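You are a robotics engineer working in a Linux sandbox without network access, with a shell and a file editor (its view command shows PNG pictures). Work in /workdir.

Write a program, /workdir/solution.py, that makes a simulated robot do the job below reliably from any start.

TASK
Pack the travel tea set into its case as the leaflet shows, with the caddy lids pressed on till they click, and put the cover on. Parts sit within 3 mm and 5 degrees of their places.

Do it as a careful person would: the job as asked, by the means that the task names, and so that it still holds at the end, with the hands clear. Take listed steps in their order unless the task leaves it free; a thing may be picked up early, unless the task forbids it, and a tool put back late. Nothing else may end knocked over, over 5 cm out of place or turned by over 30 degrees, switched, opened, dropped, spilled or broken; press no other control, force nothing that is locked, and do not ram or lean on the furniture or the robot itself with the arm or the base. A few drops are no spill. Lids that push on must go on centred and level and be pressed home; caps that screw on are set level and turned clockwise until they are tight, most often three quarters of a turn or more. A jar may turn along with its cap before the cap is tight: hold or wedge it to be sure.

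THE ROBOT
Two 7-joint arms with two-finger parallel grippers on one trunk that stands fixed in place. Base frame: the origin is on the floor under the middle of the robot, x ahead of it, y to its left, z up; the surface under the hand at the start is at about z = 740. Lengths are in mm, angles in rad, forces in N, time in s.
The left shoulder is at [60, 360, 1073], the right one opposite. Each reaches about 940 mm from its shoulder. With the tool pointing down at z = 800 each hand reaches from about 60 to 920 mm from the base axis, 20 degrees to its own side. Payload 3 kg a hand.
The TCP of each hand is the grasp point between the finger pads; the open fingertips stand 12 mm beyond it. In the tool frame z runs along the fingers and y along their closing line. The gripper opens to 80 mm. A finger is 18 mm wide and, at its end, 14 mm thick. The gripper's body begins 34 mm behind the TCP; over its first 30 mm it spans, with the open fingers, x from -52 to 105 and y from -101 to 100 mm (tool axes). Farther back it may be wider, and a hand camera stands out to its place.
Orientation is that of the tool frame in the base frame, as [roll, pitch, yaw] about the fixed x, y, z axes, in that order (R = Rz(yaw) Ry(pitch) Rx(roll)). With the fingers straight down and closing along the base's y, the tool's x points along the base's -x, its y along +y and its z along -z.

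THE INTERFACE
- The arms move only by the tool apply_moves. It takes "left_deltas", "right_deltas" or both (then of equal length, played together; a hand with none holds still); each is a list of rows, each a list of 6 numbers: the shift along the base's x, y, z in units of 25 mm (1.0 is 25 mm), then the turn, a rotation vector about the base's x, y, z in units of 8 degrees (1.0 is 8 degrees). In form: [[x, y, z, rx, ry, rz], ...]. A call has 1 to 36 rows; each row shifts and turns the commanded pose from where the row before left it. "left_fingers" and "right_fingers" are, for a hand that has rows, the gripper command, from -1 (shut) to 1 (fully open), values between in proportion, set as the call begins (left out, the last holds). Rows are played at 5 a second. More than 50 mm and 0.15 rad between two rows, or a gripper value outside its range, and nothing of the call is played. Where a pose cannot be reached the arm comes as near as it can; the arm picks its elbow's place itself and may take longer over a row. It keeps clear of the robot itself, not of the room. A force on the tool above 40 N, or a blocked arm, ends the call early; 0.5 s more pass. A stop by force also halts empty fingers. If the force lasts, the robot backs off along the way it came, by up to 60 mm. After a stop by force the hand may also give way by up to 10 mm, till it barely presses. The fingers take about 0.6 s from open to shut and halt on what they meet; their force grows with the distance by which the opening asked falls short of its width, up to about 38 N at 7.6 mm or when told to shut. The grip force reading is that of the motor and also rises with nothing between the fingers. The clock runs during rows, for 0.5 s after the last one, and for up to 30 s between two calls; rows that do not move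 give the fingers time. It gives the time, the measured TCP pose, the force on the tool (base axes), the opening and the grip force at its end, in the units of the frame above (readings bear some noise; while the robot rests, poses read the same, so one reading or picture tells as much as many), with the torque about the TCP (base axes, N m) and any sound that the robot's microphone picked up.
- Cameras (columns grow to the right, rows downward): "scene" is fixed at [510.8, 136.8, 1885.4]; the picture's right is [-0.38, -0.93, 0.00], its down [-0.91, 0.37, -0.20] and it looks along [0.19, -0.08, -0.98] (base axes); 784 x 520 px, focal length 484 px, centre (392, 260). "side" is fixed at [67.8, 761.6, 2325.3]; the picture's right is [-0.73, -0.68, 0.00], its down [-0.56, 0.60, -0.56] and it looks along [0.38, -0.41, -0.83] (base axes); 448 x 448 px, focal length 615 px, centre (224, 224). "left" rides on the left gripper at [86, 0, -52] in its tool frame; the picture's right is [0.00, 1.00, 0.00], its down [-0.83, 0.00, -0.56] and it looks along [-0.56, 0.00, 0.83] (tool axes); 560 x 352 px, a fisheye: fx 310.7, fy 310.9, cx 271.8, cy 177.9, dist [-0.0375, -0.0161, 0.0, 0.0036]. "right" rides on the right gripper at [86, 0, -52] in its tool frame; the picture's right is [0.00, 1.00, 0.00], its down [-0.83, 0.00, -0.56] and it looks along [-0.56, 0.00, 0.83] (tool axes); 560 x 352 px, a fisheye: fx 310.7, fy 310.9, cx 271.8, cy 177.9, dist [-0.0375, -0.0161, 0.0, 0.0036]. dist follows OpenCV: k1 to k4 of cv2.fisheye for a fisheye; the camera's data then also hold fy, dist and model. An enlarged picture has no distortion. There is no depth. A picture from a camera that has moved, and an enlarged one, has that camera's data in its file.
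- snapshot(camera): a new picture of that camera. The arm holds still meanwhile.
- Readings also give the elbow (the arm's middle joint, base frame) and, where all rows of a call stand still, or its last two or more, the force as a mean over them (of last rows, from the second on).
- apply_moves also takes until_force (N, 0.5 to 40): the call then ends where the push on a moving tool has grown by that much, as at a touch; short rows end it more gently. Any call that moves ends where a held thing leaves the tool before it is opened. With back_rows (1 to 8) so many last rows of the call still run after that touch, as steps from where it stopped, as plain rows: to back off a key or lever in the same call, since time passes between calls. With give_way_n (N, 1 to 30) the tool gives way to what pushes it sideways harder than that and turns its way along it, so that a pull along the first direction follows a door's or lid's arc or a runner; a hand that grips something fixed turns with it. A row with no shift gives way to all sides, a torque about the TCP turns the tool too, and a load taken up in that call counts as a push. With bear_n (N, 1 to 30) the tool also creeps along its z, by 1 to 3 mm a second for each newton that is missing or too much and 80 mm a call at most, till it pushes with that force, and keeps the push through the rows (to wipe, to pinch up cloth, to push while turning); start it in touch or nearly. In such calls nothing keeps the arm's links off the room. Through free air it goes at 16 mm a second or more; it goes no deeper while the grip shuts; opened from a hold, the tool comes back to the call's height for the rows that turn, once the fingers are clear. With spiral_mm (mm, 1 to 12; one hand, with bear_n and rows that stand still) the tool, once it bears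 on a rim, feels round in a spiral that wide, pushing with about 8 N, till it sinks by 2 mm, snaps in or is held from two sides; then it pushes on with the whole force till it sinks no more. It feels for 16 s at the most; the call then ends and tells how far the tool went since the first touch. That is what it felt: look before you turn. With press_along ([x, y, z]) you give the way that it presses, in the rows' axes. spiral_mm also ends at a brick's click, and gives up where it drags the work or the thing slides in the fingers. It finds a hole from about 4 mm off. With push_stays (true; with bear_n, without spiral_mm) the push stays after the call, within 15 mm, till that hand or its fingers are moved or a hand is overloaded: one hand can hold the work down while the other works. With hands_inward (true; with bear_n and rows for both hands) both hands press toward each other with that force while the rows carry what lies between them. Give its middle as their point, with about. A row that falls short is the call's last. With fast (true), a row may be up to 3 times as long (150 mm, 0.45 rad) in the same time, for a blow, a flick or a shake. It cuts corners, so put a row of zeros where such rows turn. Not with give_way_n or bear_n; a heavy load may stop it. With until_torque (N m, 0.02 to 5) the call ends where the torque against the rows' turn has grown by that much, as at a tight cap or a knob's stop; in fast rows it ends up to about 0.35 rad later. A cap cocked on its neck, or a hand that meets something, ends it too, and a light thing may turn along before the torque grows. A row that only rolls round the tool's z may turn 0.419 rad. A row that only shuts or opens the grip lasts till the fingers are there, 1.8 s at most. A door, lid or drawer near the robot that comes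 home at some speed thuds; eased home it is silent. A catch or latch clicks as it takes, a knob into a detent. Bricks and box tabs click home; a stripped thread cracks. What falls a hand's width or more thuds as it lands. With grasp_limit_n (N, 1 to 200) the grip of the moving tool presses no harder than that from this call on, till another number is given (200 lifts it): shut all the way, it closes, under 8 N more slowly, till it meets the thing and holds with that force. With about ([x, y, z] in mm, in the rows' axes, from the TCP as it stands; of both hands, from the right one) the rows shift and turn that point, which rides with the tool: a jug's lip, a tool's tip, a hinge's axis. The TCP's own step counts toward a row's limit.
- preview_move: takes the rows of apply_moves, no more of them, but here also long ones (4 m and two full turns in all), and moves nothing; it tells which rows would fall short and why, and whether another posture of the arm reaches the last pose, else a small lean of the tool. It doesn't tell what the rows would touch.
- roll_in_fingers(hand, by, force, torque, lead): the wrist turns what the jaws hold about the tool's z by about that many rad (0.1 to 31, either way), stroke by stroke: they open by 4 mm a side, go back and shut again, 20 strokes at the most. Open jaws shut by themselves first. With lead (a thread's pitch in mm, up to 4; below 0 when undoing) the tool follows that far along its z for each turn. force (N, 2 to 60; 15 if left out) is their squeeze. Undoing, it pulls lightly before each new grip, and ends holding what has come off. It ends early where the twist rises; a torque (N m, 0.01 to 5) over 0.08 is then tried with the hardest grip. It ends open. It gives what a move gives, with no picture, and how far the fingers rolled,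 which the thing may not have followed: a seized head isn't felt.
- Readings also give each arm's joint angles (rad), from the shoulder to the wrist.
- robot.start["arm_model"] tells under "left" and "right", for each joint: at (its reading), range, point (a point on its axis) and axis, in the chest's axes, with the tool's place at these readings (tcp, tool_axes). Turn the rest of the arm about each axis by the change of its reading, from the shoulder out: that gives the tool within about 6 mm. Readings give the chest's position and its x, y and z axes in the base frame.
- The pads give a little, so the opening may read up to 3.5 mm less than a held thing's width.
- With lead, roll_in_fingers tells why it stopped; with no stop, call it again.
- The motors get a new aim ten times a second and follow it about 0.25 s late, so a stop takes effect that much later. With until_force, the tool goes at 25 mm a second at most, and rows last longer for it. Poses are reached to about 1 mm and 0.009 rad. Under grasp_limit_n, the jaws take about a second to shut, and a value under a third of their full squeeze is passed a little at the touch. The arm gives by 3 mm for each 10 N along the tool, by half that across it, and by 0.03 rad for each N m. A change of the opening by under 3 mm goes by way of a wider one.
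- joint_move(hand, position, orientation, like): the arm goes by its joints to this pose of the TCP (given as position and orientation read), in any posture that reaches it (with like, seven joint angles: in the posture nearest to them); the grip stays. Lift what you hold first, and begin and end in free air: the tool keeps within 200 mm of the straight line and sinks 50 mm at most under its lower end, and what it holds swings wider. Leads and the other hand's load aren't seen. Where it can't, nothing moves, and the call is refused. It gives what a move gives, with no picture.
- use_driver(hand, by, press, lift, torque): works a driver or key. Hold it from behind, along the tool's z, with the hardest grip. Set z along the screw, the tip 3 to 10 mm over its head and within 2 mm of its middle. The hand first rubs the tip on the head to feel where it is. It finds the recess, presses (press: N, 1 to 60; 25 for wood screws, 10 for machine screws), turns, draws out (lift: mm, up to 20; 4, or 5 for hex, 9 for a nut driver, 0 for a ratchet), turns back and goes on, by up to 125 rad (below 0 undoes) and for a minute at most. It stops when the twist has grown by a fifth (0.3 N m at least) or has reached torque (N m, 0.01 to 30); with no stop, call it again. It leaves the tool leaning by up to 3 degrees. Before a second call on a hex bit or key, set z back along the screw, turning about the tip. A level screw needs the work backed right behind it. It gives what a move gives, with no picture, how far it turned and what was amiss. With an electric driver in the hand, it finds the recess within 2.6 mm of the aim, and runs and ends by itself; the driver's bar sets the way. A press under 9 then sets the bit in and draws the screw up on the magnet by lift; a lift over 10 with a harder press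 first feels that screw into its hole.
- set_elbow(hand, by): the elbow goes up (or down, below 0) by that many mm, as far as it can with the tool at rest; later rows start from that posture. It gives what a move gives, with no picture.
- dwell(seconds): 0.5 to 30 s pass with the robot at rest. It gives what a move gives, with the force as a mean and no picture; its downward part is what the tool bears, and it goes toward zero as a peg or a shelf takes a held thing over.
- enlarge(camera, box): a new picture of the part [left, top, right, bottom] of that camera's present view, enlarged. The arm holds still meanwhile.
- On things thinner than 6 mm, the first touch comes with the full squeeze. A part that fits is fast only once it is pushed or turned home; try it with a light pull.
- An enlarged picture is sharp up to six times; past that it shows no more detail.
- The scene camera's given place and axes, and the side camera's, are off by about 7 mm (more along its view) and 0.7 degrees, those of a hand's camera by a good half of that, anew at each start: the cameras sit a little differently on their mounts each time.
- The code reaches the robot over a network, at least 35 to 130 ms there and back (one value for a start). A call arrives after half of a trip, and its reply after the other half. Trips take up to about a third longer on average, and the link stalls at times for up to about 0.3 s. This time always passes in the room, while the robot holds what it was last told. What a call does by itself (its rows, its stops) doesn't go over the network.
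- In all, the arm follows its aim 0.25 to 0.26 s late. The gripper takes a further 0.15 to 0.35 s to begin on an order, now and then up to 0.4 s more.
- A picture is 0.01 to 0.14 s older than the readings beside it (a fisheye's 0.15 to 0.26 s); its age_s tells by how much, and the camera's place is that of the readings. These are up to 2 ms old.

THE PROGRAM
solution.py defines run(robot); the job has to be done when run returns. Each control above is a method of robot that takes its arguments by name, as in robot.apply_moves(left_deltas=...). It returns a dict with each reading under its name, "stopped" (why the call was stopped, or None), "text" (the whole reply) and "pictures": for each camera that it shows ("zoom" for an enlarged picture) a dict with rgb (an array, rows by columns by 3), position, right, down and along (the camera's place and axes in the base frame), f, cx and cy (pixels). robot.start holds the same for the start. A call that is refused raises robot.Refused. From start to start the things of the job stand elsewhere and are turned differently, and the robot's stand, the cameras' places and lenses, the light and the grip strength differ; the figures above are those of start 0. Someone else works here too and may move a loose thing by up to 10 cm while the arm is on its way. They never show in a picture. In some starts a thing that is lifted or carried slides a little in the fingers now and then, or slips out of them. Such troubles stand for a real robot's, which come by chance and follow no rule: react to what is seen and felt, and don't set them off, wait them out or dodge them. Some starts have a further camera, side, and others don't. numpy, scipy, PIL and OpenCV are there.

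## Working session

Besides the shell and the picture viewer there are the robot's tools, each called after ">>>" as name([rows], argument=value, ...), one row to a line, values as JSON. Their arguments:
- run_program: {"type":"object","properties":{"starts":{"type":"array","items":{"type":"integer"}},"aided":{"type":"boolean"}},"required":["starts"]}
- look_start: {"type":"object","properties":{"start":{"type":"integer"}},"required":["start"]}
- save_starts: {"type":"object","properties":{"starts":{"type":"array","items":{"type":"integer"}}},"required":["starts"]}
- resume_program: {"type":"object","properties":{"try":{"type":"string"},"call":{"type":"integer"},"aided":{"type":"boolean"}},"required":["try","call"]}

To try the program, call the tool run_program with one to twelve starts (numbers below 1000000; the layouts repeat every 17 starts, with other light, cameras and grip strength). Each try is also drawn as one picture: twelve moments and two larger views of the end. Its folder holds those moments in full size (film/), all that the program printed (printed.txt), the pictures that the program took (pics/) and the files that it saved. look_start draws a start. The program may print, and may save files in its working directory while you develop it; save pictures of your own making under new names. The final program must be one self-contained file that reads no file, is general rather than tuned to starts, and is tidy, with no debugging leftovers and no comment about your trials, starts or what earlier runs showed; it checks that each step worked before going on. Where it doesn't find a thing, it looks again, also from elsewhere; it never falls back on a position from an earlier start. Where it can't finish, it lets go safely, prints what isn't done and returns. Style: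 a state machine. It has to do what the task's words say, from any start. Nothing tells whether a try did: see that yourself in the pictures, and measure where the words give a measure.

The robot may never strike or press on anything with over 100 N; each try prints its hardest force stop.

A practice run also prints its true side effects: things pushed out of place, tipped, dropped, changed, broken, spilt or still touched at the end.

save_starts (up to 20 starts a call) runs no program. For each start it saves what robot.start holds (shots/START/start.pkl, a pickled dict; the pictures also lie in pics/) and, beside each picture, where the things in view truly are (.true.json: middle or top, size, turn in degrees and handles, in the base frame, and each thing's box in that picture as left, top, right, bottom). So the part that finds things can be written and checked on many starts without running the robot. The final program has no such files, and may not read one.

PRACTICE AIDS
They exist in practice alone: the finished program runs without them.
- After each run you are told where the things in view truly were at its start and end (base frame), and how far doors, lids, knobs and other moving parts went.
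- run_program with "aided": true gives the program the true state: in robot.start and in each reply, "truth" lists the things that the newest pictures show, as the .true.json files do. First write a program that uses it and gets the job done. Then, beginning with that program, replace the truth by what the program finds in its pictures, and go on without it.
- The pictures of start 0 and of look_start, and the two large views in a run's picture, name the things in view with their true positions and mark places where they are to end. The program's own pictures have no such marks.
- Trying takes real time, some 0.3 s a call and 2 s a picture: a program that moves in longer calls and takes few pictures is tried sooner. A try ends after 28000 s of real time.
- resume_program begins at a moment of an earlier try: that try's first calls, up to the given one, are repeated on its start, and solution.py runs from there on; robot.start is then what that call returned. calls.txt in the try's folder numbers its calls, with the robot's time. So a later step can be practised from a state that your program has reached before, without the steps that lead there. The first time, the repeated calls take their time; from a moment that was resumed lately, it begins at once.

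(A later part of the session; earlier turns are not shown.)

View /workdir/tmp/m0.png

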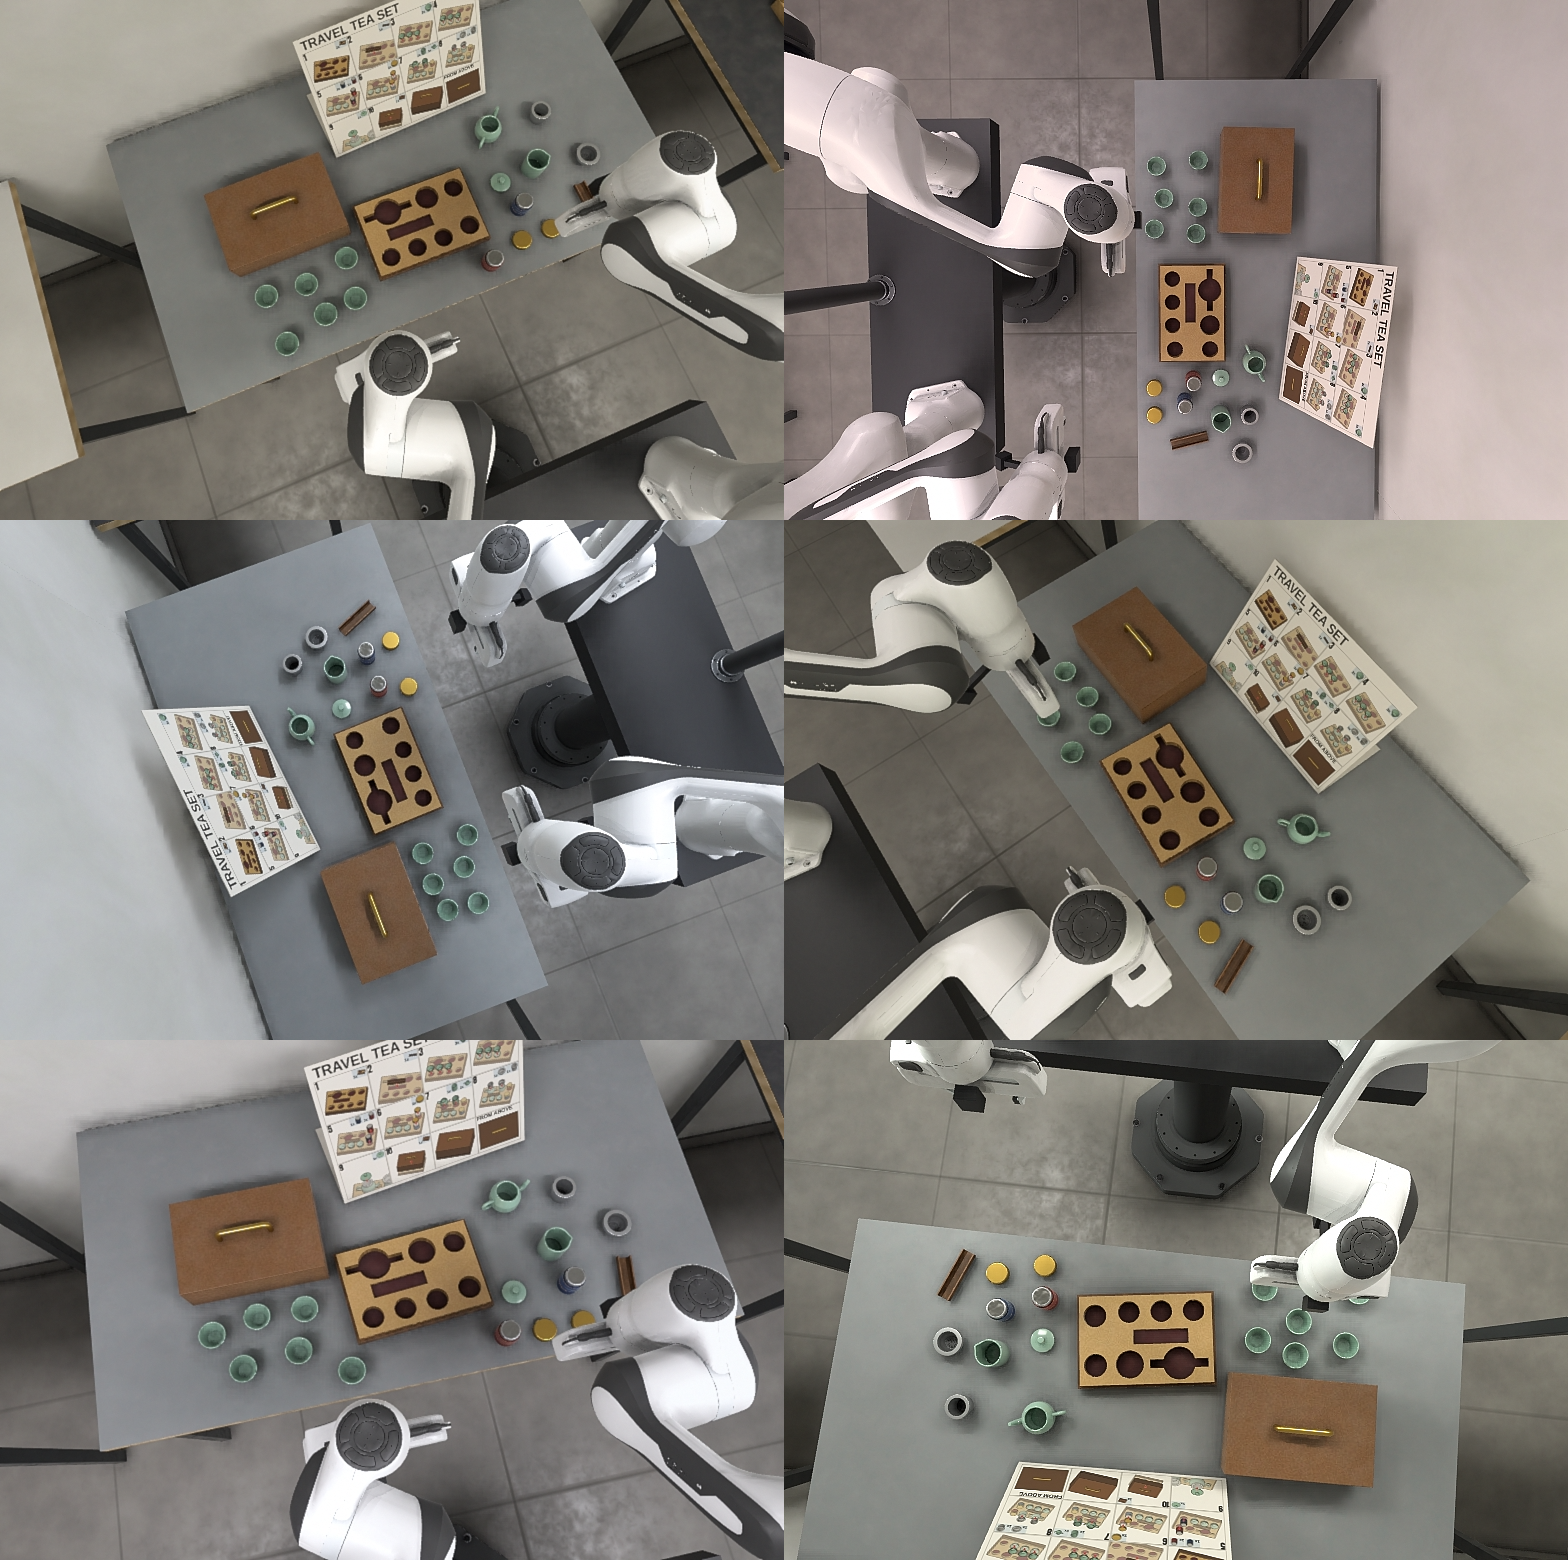

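View /workdir/tmp/m1.png

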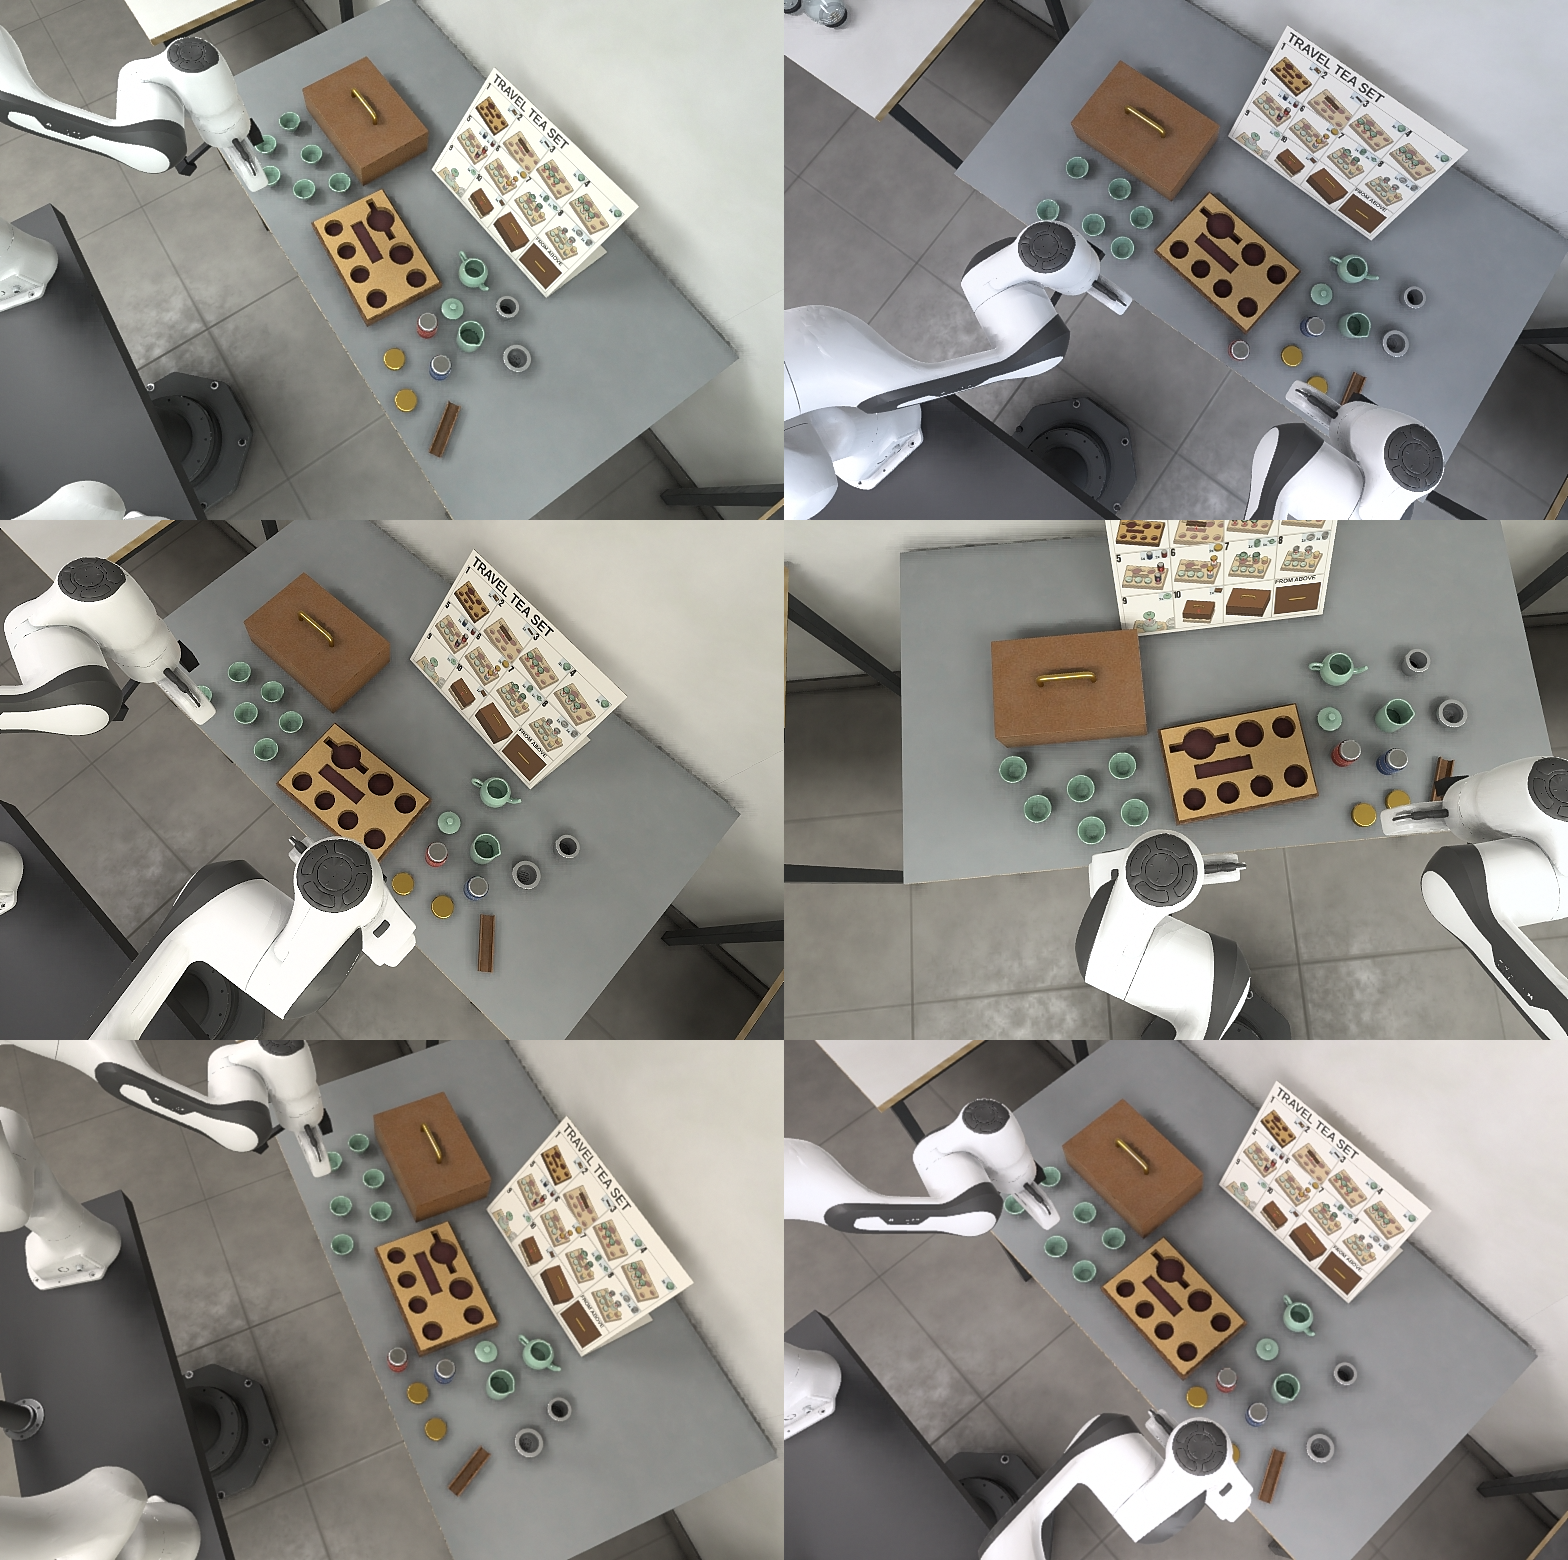

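View /workdir/tmp/m2.png

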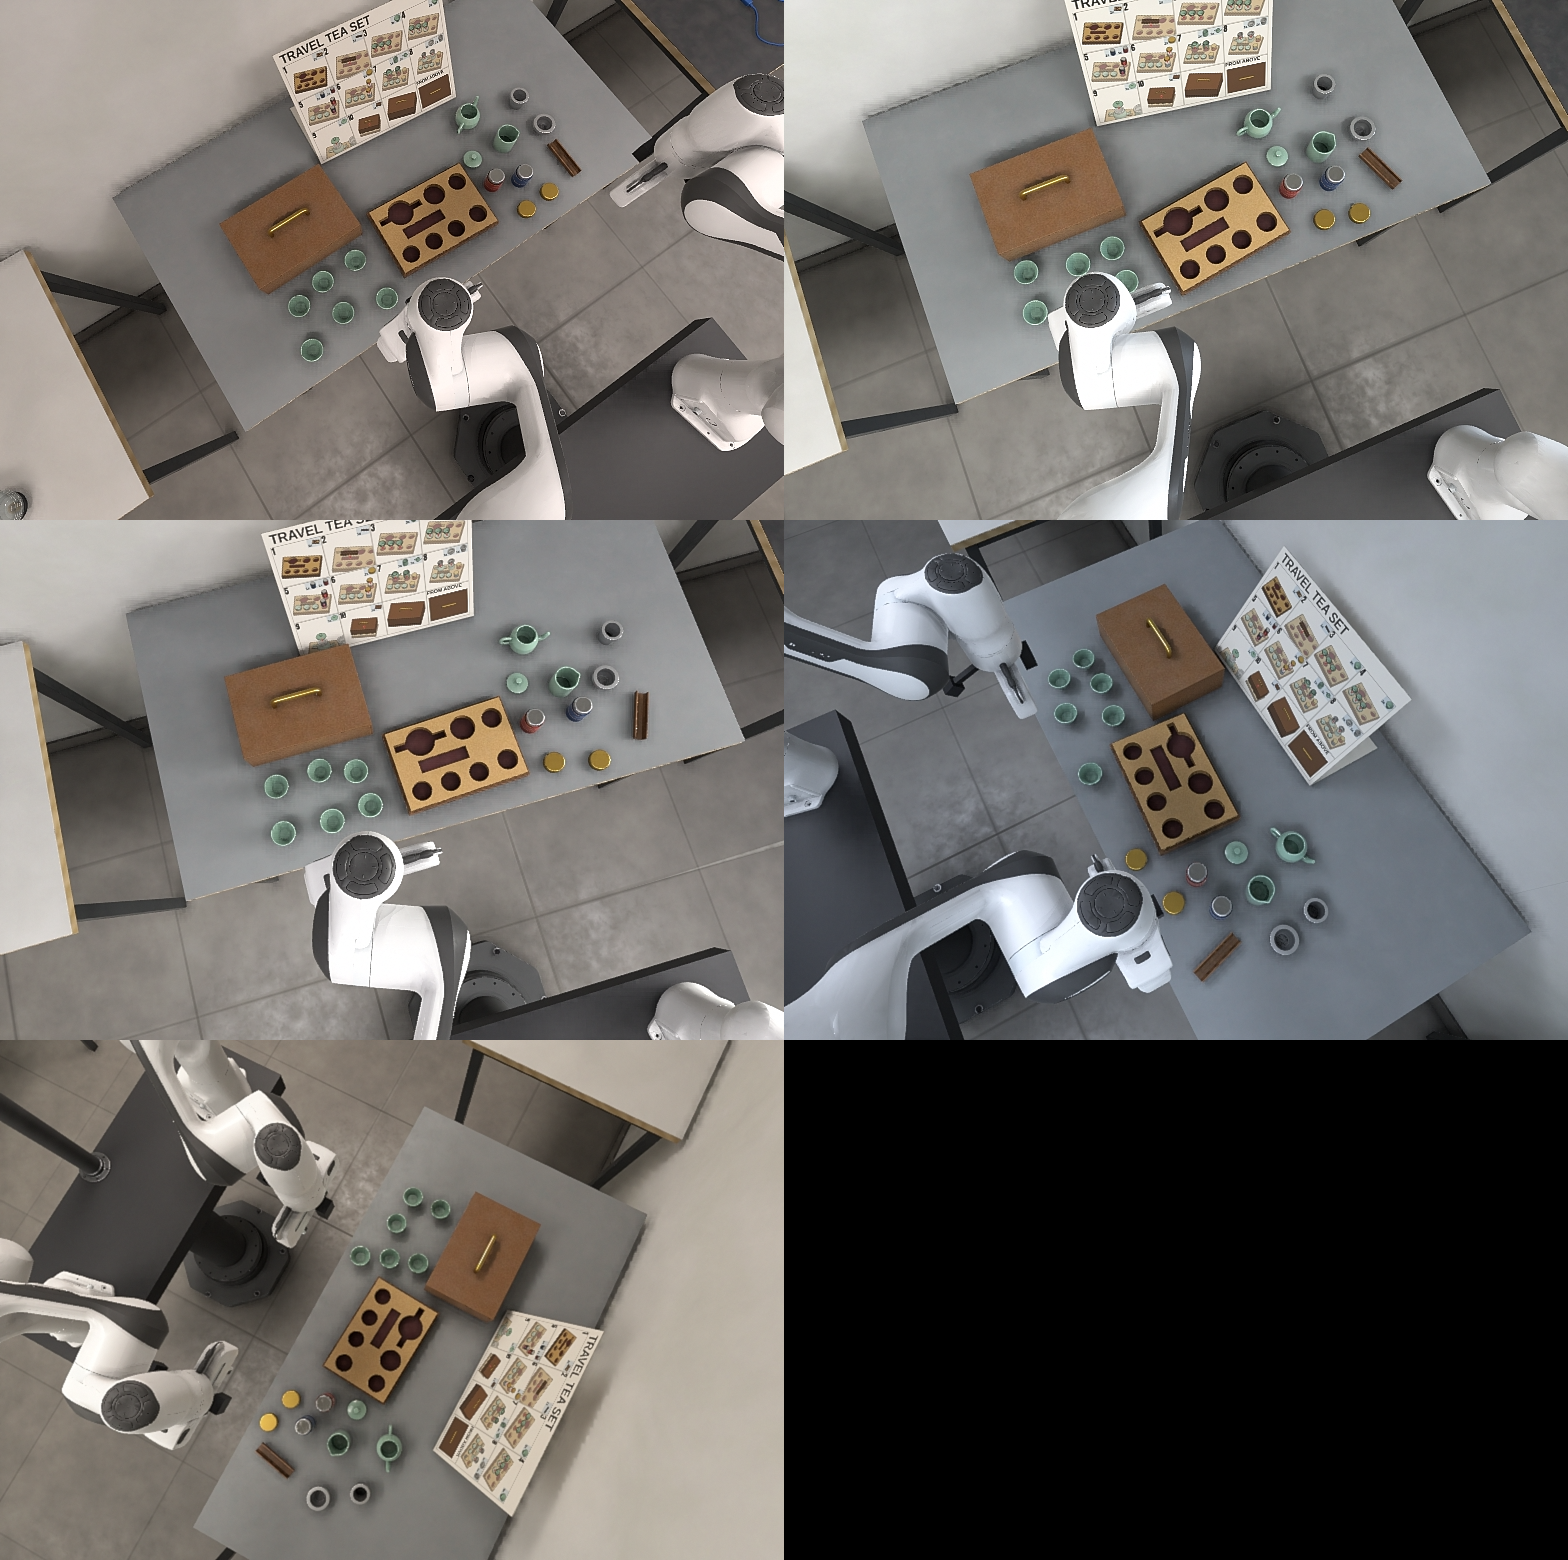

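```bash
cd /workdir; cat > solution.py <<'E'
import numpy as np
from PIL import Image
def run(robot):
    def z(cam,box,name):
        r=robot.enlarge(camera=cam,box=box)
        p=r['pictures']['zoom']
        print(name,{k:(v if k!='rgb' else v.shape) for k,v in p.items()}, r['t'] if 't' in r else None, list(r.keys()))
        Image.fromarray(p['rgb']).save(name+'.png')
    z('scene',[485,255,625,455],'leaf')
    z('scene',[495,255,615,335],'leaf_a')
    z('scene',[495,315,615,395],'leaf_b')
    z('scene',[490,375,610,455],'leaf_c')
    z('scene',[350,255,470,375],'case')
    z('scene',[350,340,490,470],'parts')
    z('right',[180,100,380,300],'rz')
    print(robot.snapshot(camera='right')['text'])
E
python3 - <<'E'
import json,glob
for s in range(17):
    th={}
    for f in sorted(glob.glob(f'/workdir/shots/{s}/pics/*.true.json')):
        for t in json.load(open(f))['things']:
            th[(t['name'],tuple(t['centre']))]=t
    import pickle
    d=pickle.load(open(f'/workdir/shots/{s}/start.pkl','rb'))
    print(s,d['left_position'],d['right_position'],d['chest position'],list(d['pictures']), d['pictures']['scene']['position'], d['pictures']['scene']['f'])
    print('   ',' '.join(f"{k[0].split()[-1]}({k[1][0]:.0f},{k[1][1]:.0f},{t['yaw']:.0f})" for k,t in th.items()), set(t['foot_top_z'][0] for t in th.values()))
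    print('   ',set(tuple(t['size']) for t in th.values()) if s<3 else '')
E
```

```text
0 [504.0, 127.2, 1019.4] [613.5, -327.8, 1002.8] [-0.0, -0.1, 1073.1] ['scene', 'right', 'left', 'side'] [ 510.8  136.8 1885.4] 483.5
    case(787,-55,-91) teapot(946,-303,-47) infuser(937,-440,-89) lid(812,-280,-81) pitcher(818,-369,-96) strainer(794,-505,-85) cup(675,156,-106) cup(667,232,-91) cup(637,335,-119) cup(771,141,-77) cup(748,249,-73) cup(757,343,-92) caddy(637,-174,-100) caddy(736,-296,-114) scoop(682,-457,1) cover(925,250,-90) {740.0}
    {(116.0, 63.0, 50.0), (110.0, 28.0, 18.0), (282.0, 192.0, 118.0), (49.0, 49.0, 26.0), (56.0, 56.0, 27.0), (53.0, 53.0, 58.0), (47.0, 47.0, 43.0), (282.0, 192.0, 36.0), (53.0, 53.0, 32.0), (44.0, 44.0, 59.0)}
1 [578.2, 167.7, 1088.5] [452.0, -291.0, 1086.6] [-0.0, 0.1, 1073.1] ['scene', 'right', 'left', 'side'] [ 694.7  116.6 1927.6] 405.9
    case(741,-70,-90) teapot(919,-213,-64) infuser(903,-364,-86) lid(825,-264,-88) pitcher(821,-372,-81) strainer(884,-478,-62) cup(635,171,-90) cup(663,257,-77) cup(643,348,-111) cup(753,157,-102) cup(759,231,-95) cup(761,363,-102) caddy(743,-265,-102) caddy(719,-330,-86) scoop(732,-446,14) cover(918,298,-92) {740.0}
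    {(116.0, 63.0, 50.0), (110.0, 28.0, 18.0), (282.0, 192.0, 118.0), (49.0, 49.0, 26.0), (56.0, 56.0, 27.0), (53.0, 53.0, 58.0), (47.0, 47.0, 43.0), (282.0, 192.0, 36.0), (53.0, 53.0, 32.0), (44.0, 44.0, 59.0)}
2 [589.1, 180.8, 1084.7] [507.7, -253.6, 993.6] [0.2, -0.0, 1073.0] ['scene', 'right', 'left', 'side'] [ 783.1   34.1 1897.1] 445.3
    case(770,-52,-88) teapot(939,-234,-77) infuser(904,-394,-112) lid(827,-248,-79) pitcher(806,-341,-95) strainer(823,-443,-78) cup(640,170,-96) cup(677,242,-93) cup(675,338,-105) cup(761,174,-80) cup(765,255,-89) cup(753,327,-93) caddy(717,-264,-105) caddy(717,-356,-93) scoop(705,-460,23) cover(912,264,-89) {740.0}
    {(116.0, 63.0, 50.0), (110.0, 28.0, 18.0), (282.0, 192.0, 118.0), (49.0, 49.0, 26.0), (56.0, 56.0, 27.0), (53.0, 53.0, 58.0), (47.0, 47.0, 43.0), (282.0, 192.0, 36.0), (53.0, 53.0, 32.0), (44.0, 44.0, 59.0)}
3 [640.0, 151.4, 1079.7] [531.3, -284.3, 1064.8] [0.1, 0.0, 1073.0] ['scene', 'right', 'left', 'side'] [ 585.8 -360.1 1840.3] 498.2
    case(768,-65,-96) teapot(955,-315,-55) infuser(913,-472,-73) lid(847,-285,-96) pitcher(809,-369,-107) strainer(833,-465,-88) cup(652,139,-110) cup(659,250,-91) cup(672,333,-104) cup(743,160,-85) cup(760,237,-87) cup(756,328,-110) caddy(733,-258,-98) caddy(730,-345,-90) scoop(657,-444,19) cover(925,250,-90) {740.0}
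    
4 [479.5, 74.0, 988.0] [554.6, -311.3, 991.4] [0.0, -0.2, 1072.9] ['scene', 'right', 'left', 'side'] [ 453.8   60.6 1884.4] 577.6
    case(785,-56,-86) teapot(922,-284,-73) infuser(911,-405,-117) lid(721,-254,-77) pitcher(797,-353,-95) strainer(817,-497,-61) cup(628,98,-93) cup(687,192,-84) cup(675,303,-86) cup(767,167,-97) cup(771,262,-86) cup(753,353,-76) caddy(638,-214,-100) caddy(716,-367,-95) scoop(694,-484,-9) cover(925,250,-90) {740.0}
    
5 [661.2, 205.7, 1001.3] [431.8, -331.0, 1082.4] [0.2, -0.0, 1073.0] ['scene', 'right', 'left', 'side'] [8.2080e+02 1.5000e+00 1.9096e+03] 559.5
    case(771,-59,-82) teapot(950,-256,-72) infuser(945,-415,-71) lid(796,-273,-89) pitcher(833,-365,-111) strainer(819,-460,-61) cup(640,171,-98) cup(701,247,-87) cup(626,365,-83) cup(748,167,-106) cup(771,246,-90) cup(740,346,-65) caddy(710,-275,-90) caddy(744,-362,-106) scoop(680,-469,-21) cover(912,259,-89) {740.0}
    
6 [584.9, 127.4, 1029.7] [316.3, -692.5, 996.3] [0.0, 0.0, 1073.0] ['scene', 'right', 'left', 'side'] [ 511.2 -532.8 1937.5] 559.6
    case(752,-69,-95) teapot(911,-231,-95) infuser(920,-341,-87) lid(827,-272,-82) pitcher(815,-349,-93) strainer(872,-440,-80) cup(699,165,-87) cup(647,246,-98) cup(682,332,-74) cup(780,134,-89) cup(763,243,-87) cup(767,361,-87) caddy(753,-277,-87) caddy(724,-368,-102) scoop(663,-473,33) cover(925,250,-90) {740.0}
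    
7 [553.8, 132.8, 1000.1] [596.6, -358.5, 1044.8] [-0.1, -0.0, 1073.1] ['scene', 'right', 'left', 'side'] [ 543.3  -74.7 1917.5] 513.3
    case(774,-58,-98) teapot(922,-302,-82) infuser(941,-447,-124) lid(837,-279,-95) pitcher(813,-371,-107) strainer(833,-469,-112) cup(661,155,-81) cup(667,241,-78) cup(634,348,-74) cup(744,161,-100) cup(771,242,-87) cup(756,354,-82) caddy(622,-191,-85) caddy(758,-297,-79) scoop(678,-452,9) cover(918,271,-90) {740.0}
    
8 [580.2, 197.8, 1058.2] [539.2, -265.6, 1093.4] [0.0, -0.0, 1073.0] ['scene', 'right', 'left', 'side'] [ 526.4 -345.3 1863.5] 529.2
    case(715,-61,-86) teapot(929,-281,-74) infuser(939,-466,-116) lid(813,-254,-90) pitcher(817,-346,-75) strainer(838,-444,-106) cup(647,145,-89) cup(675,244,-78) cup(630,350,-100) cup(731,156,-79) cup(752,242,-90) cup(733,335,-106) caddy(739,-282,-98) caddy(744,-387,-89) scoop(681,-474,38) cover(912,257,-89) {740.0}
    
9 [543.1, 97.5, 1026.3] [585.2, -317.3, 1004.3] [-0.2, 0.1, 1073.1] ['scene', 'right', 'left', 'side'] [ 536.8   92.5 1870.1] 572.3
    case(751,-62,-84) teapot(923,-284,-101) infuser(920,-443,-74) lid(825,-260,-76) pitcher(814,-380,-104) strainer(809,-501,-78) cup(671,146,-75) cup(645,231,-73) cup(696,330,-76) cup(765,162,-93) cup(727,246,-88) cup(778,373,-99) caddy(748,-275,-89) caddy(723,-363,-83) scoop(670,-459,-20) cover(925,250,-90) {740.0}
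    
10 [621.4, 215.9, 1002.9] [321.8, -688.4, 987.3] [-0.0, -0.0, 1073.1] ['scene', 'right', 'left', 'side'] [ 522.8 -499.4 1943.6] 553.7
    case(783,-74,-91) teapot(922,-313,-70) infuser(901,-438,-86) lid(825,-260,-90) pitcher(813,-342,-61) strainer(815,-473,-105) cup(624,105,-90) cup(659,204,-120) cup(683,336,-63) cup(742,152,-85) cup(761,245,-105) cup(767,358,-78) caddy(635,-205,-94) caddy(718,-269,-112) scoop(680,-475,26) cover(913,241,-91) {740.0}
    
11 [642.6, 226.4, 1017.7] [532.8, -369.7, 1066.4] [0.1, -0.0, 1073.2] ['scene', 'right', 'left', 'side'] [ 448.1 -424.2 2185.6] 663.1
    case(763,-64,-91) teapot(948,-275,-103) infuser(924,-434,-83) lid(850,-279,-113) pitcher(808,-368,-115) strainer(773,-506,-79) cup(669,132,-82) cup(662,224,-110) cup(662,374,-94) cup(772,148,-105) cup(766,245,-93) cup(766,375,-77) caddy(730,-269,-98) caddy(725,-366,-95) scoop(662,-476,27) cover(925,250,-90) {740.0}
    
12 [541.8, 135.5, 996.5] [529.1, -353.2, 1060.6] [-0.1, 0.1, 1072.8] ['scene', 'right', 'left', 'side'] [ 521.   237.8 1852.1] 445.8
    case(759,-60,-94) teapot(941,-304,-63) infuser(907,-450,-80) lid(837,-249,-94) pitcher(829,-346,-115) strainer(808,-464,-75) cup(652,153,-83) cup(682,260,-92) cup(649,369,-62) cup(775,165,-107) cup(774,260,-98) cup(755,339,-101) caddy(752,-251,-87) caddy(721,-319,-66) scoop(703,-453,-1) cover(925,250,-90) {740.0}
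    
13 [589.0, 201.8, 999.2] [319.7, -690.1, 995.9] [-0.1, 0.1, 1072.9] ['scene', 'right', 'left', 'side'] [ 484.5  139.5 1977.1] 559.2
    case(723,-63,-82) teapot(911,-251,-83) infuser(936,-429,-123) lid(827,-266,-99) pitcher(802,-359,-74) strainer(809,-470,-90) cup(682,165,-64) cup(661,249,-101) cup(694,370,-73) cup(763,166,-89) cup(758,248,-95) cup(785,359,-96) caddy(744,-258,-96) caddy(725,-352,-98) scoop(709,-472,20) cover(925,250,-90) {740.0}
    
14 [519.2, 180.5, 1068.5] [325.7, -685.2, 1016.9] [-0.0, 0.1, 1073.0] ['scene', 'right', 'left', 'side'] [ 490.5  149.7 1963.2] 549.0
    case(727,-53,-87) teapot(944,-284,-100) infuser(903,-480,-113) lid(852,-243,-78) pitcher(819,-337,-90) strainer(805,-435,-97) cup(668,159,-60) cup(658,248,-63) cup(661,356,-69) cup(750,170,-82) cup(773,247,-92) cup(764,347,-107) caddy(752,-240,-79) caddy(750,-350,-87) scoop(701,-488,-23) cover(925,250,-90) {740.0}
    
15 [577.4, 160.9, 1010.4] [571.7, -325.1, 990.1] [0.1, -0.0, 1072.7] ['scene', 'right', 'left', 'side'] [ 603.7 -411.6 1820.1] 510.5
    case(787,-63,-93) teapot(935,-316,-72) infuser(902,-451,-57) lid(830,-270,-92) pitcher(826,-363,-93) strainer(820,-469,-79) cup(631,36,-87) cup(645,201,-118) cup(670,294,-99) cup(740,143,-73) cup(753,234,-70) cup(745,318,-82) caddy(729,-273,-98) caddy(739,-355,-99) scoop(687,-433,15) cover(913,241,-89) {740.0}
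    
16 [536.8, 116.3, 1022.4] [548.6, -304.1, 1035.3] [-0.1, 0.2, 1073.1] ['scene', 'right', 'left', 'side'] [ 829.7  -82.5 1905.1] 434.9
    case(784,-54,-94) teapot(930,-287,-66) infuser(917,-418,-52) lid(813,-246,-93) pitcher(812,-335,-93) strainer(830,-481,-80) cup(630,118,-88) cup(674,244,-111) cup(680,331,-89) cup(703,149,-88) cup(777,172,-95) cup(762,334,-97) caddy(732,-264,-106) caddy(714,-338,-90) scoop(686,-456,-12) cover(919,260,-90) {740.0}
    
```

>>> run_program(starts=[1])

```text
start 1: the program ran to its end; ended at 4 s after 8 calls; force stops 0; side effects: none; picture: runs/002_start1/film.png
truly, at the start (base frame, mm): tea case middle [741.0, -70.0, 758.0], turned -90.0 degrees; small teapot middle [919.0, -213.0, 765.0], turned -64.0 degrees; tall infuser middle [903.0, -364.0, 761.0], turned -86.0 degrees; small teapot lid middle [825.0, -264.0, 753.0], turned -88.0 degrees; tea pitcher middle [821.0, -372.0, 769.0], turned -81.0 degrees; shallow strainer middle [884.0, -478.0, 753.0], turned -62.0 degrees; tasting cup middle [635.0, 171.0, 756.0], turned -90.0 degrees; tasting cup middle [663.0, 257.0, 756.0], turned -77.0 degrees; tasting cup middle [643.0, 348.0, 756.0], turned -111.0 degrees; tasting cup middle [753.0, 157.0, 756.0], turned -102.0 degrees; tasting cup middle [759.0, 231.0, 756.0], turned -95.0 degrees; tasting cup middle [761.0, 363.0, 756.0], turned -102.0 degrees; red tea caddy middle [743.0, -265.0, 769.0], turned -102.0 degrees; blue tea caddy middle [719.0, -330.0, 769.0], turned -86.0 degrees; tea scoop middle [732.0, -446.0, 749.0], turned 14.0 degrees; case cover middle [918.0, 298.0, 799.0], turned -92.0 degrees
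truly, at the end (base frame, mm): tea case middle [741.0, -70.0, 758.0], turned -90.0 degrees; small teapot middle [919.0, -213.0, 765.0], turned -64.0 degrees; tall infuser middle [903.0, -364.0, 761.0], turned -86.0 degrees; small teapot lid middle [825.0, -264.0, 753.0], turned -88.0 degrees; tea pitcher middle [821.0, -372.0, 769.0], turned -81.0 degrees; shallow strainer middle [884.0, -478.0, 753.0], turned -62.0 degrees; tasting cup middle [635.0, 171.0, 756.0], turned -90.0 degrees; tasting cup middle [663.0, 257.0, 756.0], turned -77.0 degrees; tasting cup middle [643.0, 348.0, 756.0], turned -111.0 degrees; tasting cup middle [753.0, 157.0, 756.0], turned -102.0 degrees; tasting cup middle [759.0, 231.0, 756.0], turned -95.0 degrees; tasting cup middle [761.0, 363.0, 756.0], turned -102.0 degrees; red tea caddy middle [743.0, -265.0, 769.0], turned -102.0 degrees; blue tea caddy middle [719.0, -330.0, 769.0], turned -86.0 degrees; tea scoop middle [732.0, -446.0, 749.0], turned 14.0 degrees; case cover middle [918.0, 298.0, 799.0], turned -92.0 degrees
leaf {'position': array([ 694.7,  116.6, 1927.6]), 'right': array([1.    , 0.    , 0.0036]), 'down': array([-1.000e-04, -9.996e-01,  2.700e-02]), 'along': array([ 0.0036, -0.027 , -0.9996]), 'f': 1055.4, 'cx': -31.8, 'cy': 13.0, 'age_s': 0.06, 'rgb': (520, 784, 3)} None ['stopped', 'text', '2.60 times; it has an f, cx and cy of its own', 'pictures']
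leaf_a {'position': array([ 694.7,  116.6, 1927.6]), 'right': array([1.    , 0.    , 0.0036]), 'down': array([-1.000e-04, -9.996e-01,  2.700e-02]), 'along': array([ 0.0036, -0.027 , -0.9996]), 'f': 2638.6, 'cx': -667.5, 'cy': 32.5, 'age_s': 0.085, 'rgb': (520, 784, 3)} None ['stopped', 'text', '6.50 times; it has an f, cx and cy of its own', 'pictures']
leaf_b {'position': array([ 694.7,  116.6, 1927.6]), 'right': array([1.    , 0.    , 0.0036]), 'down': array([-1.000e-04, -9.996e-01,  2.700e-02]), 'along': array([ 0.0036, -0.027 , -0.9996]), 'f': 2638.6, 'cx': -667.5, 'cy': -357.5, 'age_s': 0.094, 'rgb': (520, 784, 3)} None ['stopped', 'text', '6.50 times; it has an f, cx and cy of its own', 'pictures']
leaf_c {'position': array([ 694.7,  116.6, 1927.6]), 'right': array([1.    , 0.    , 0.0036]), 'down': array([-1.000e-04, -9.996e-01,  2.700e-02]), 'along': array([ 0.0036, -0.027 , -0.9996]), 'f': 2638.6, 'cx': -635.0, 'cy': -747.5, 'age_s': 0.063, 'rgb': (520, 784, 3)} None ['stopped', 'text', '6.50 times; it has an f, cx and cy of its own', 'pictures']
case {'position': array([ 694.7,  116.6, 1927.6]), 'right': array([1.    , 0.    , 0.0036]), 'down': array([-1.000e-04, -9.996e-01,  2.700e-02]), 'along': array([ 0.0036, -0.027 , -0.9996]), 'f': 1759.1, 'cx': 314.0, 'cy': 21.7, 'age_s': 0.108, 'rgb': (520, 784, 3)} None ['stopped', 'text', '4.33 times; it has an f, cx and cy of its own', 'pictures']
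parts {'position': array([ 694.7,  116.6, 1927.6]), 'right': array([1.    , 0.    , 0.0036]), 'down': array([-1.000e-04, -9.996e-01,  2.700e-02]), 'along': array([ 0.0036, -0.027 , -0.9996]), 'f': 1623.8, 'cx': 280.0, 'cy': -320.0, 'age_s': 0.077, 'rgb': (520, 784, 3)} None ['stopped', 'text', '4.00 times; it has an f, cx and cy of its own', 'pictures']
rz {'position': array([ 365.6, -290.9, 1138.9]), 'right': array([ 3.0e-04,  1.0e+00, -2.3e-03]), 'down': array([0.8269, 0.0011, 0.5624]), 'along': array([ 0.5624, -0.0021, -0.8269]), 'f': 782.9, 'cx': 254.8, 'cy': 213.2, 'age_s': 0.199, 'rgb': (560, 560, 3)} None ['stopped', 'text', '2.52 times; it has an f, cx and cy of its own', 'pictures']
taken
```

```bash
cd /workdir; ls -R runs/002_start1; cat runs/002_start1/calls.txt; python3 -c "
from PIL import Image
W=Image.new('RGB',(520*3,784))
for i,n in enumerate('abc'):
    W.paste(Image.open(f'runs/002_start1/leaf_{n}.png').rotate(90,expand=True),(i*520,0))
W.save('tmp/leaf.png')"
```

```text
runs/002_start1:
calls.txt
case.png
film
film.png
leaf.png
leaf_a.png
leaf_b.png
leaf_c.png
parts.png
pics
printed.txt
rz.png
solution.py

runs/002_start1/film:
00_0s.png
01_0s.png
02_0s.png
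03_0s.png
04_0s.png
05_0s.png
06_4s.png
07_4s.png
08_4s.png
09_4s.png
10_4s.png
11_4s.png

runs/002_start1/pics:
000_left.json
000_left.png
000_right.json
000_right.png
000_scene.json
000_scene.png
000_side.json
000_side.png
001_zoom.json
001_zoom.png
002_zoom.json
002_zoom.png
003_zoom.json
003_zoom.png
004_zoom.json
004_zoom.png
005_zoom.json
005_zoom.png
006_zoom.json
006_zoom.png
007_zoom.json
007_zoom.png
008_right.json
008_right.png
1 0.2 s enlarge
2 0.7 s enlarge
3 1.2 s enlarge
4 1.7 s enlarge
5 2.2 s enlarge
6 2.7 s enlarge
7 3.3 s enlarge
8 3.7 s snapshot
```

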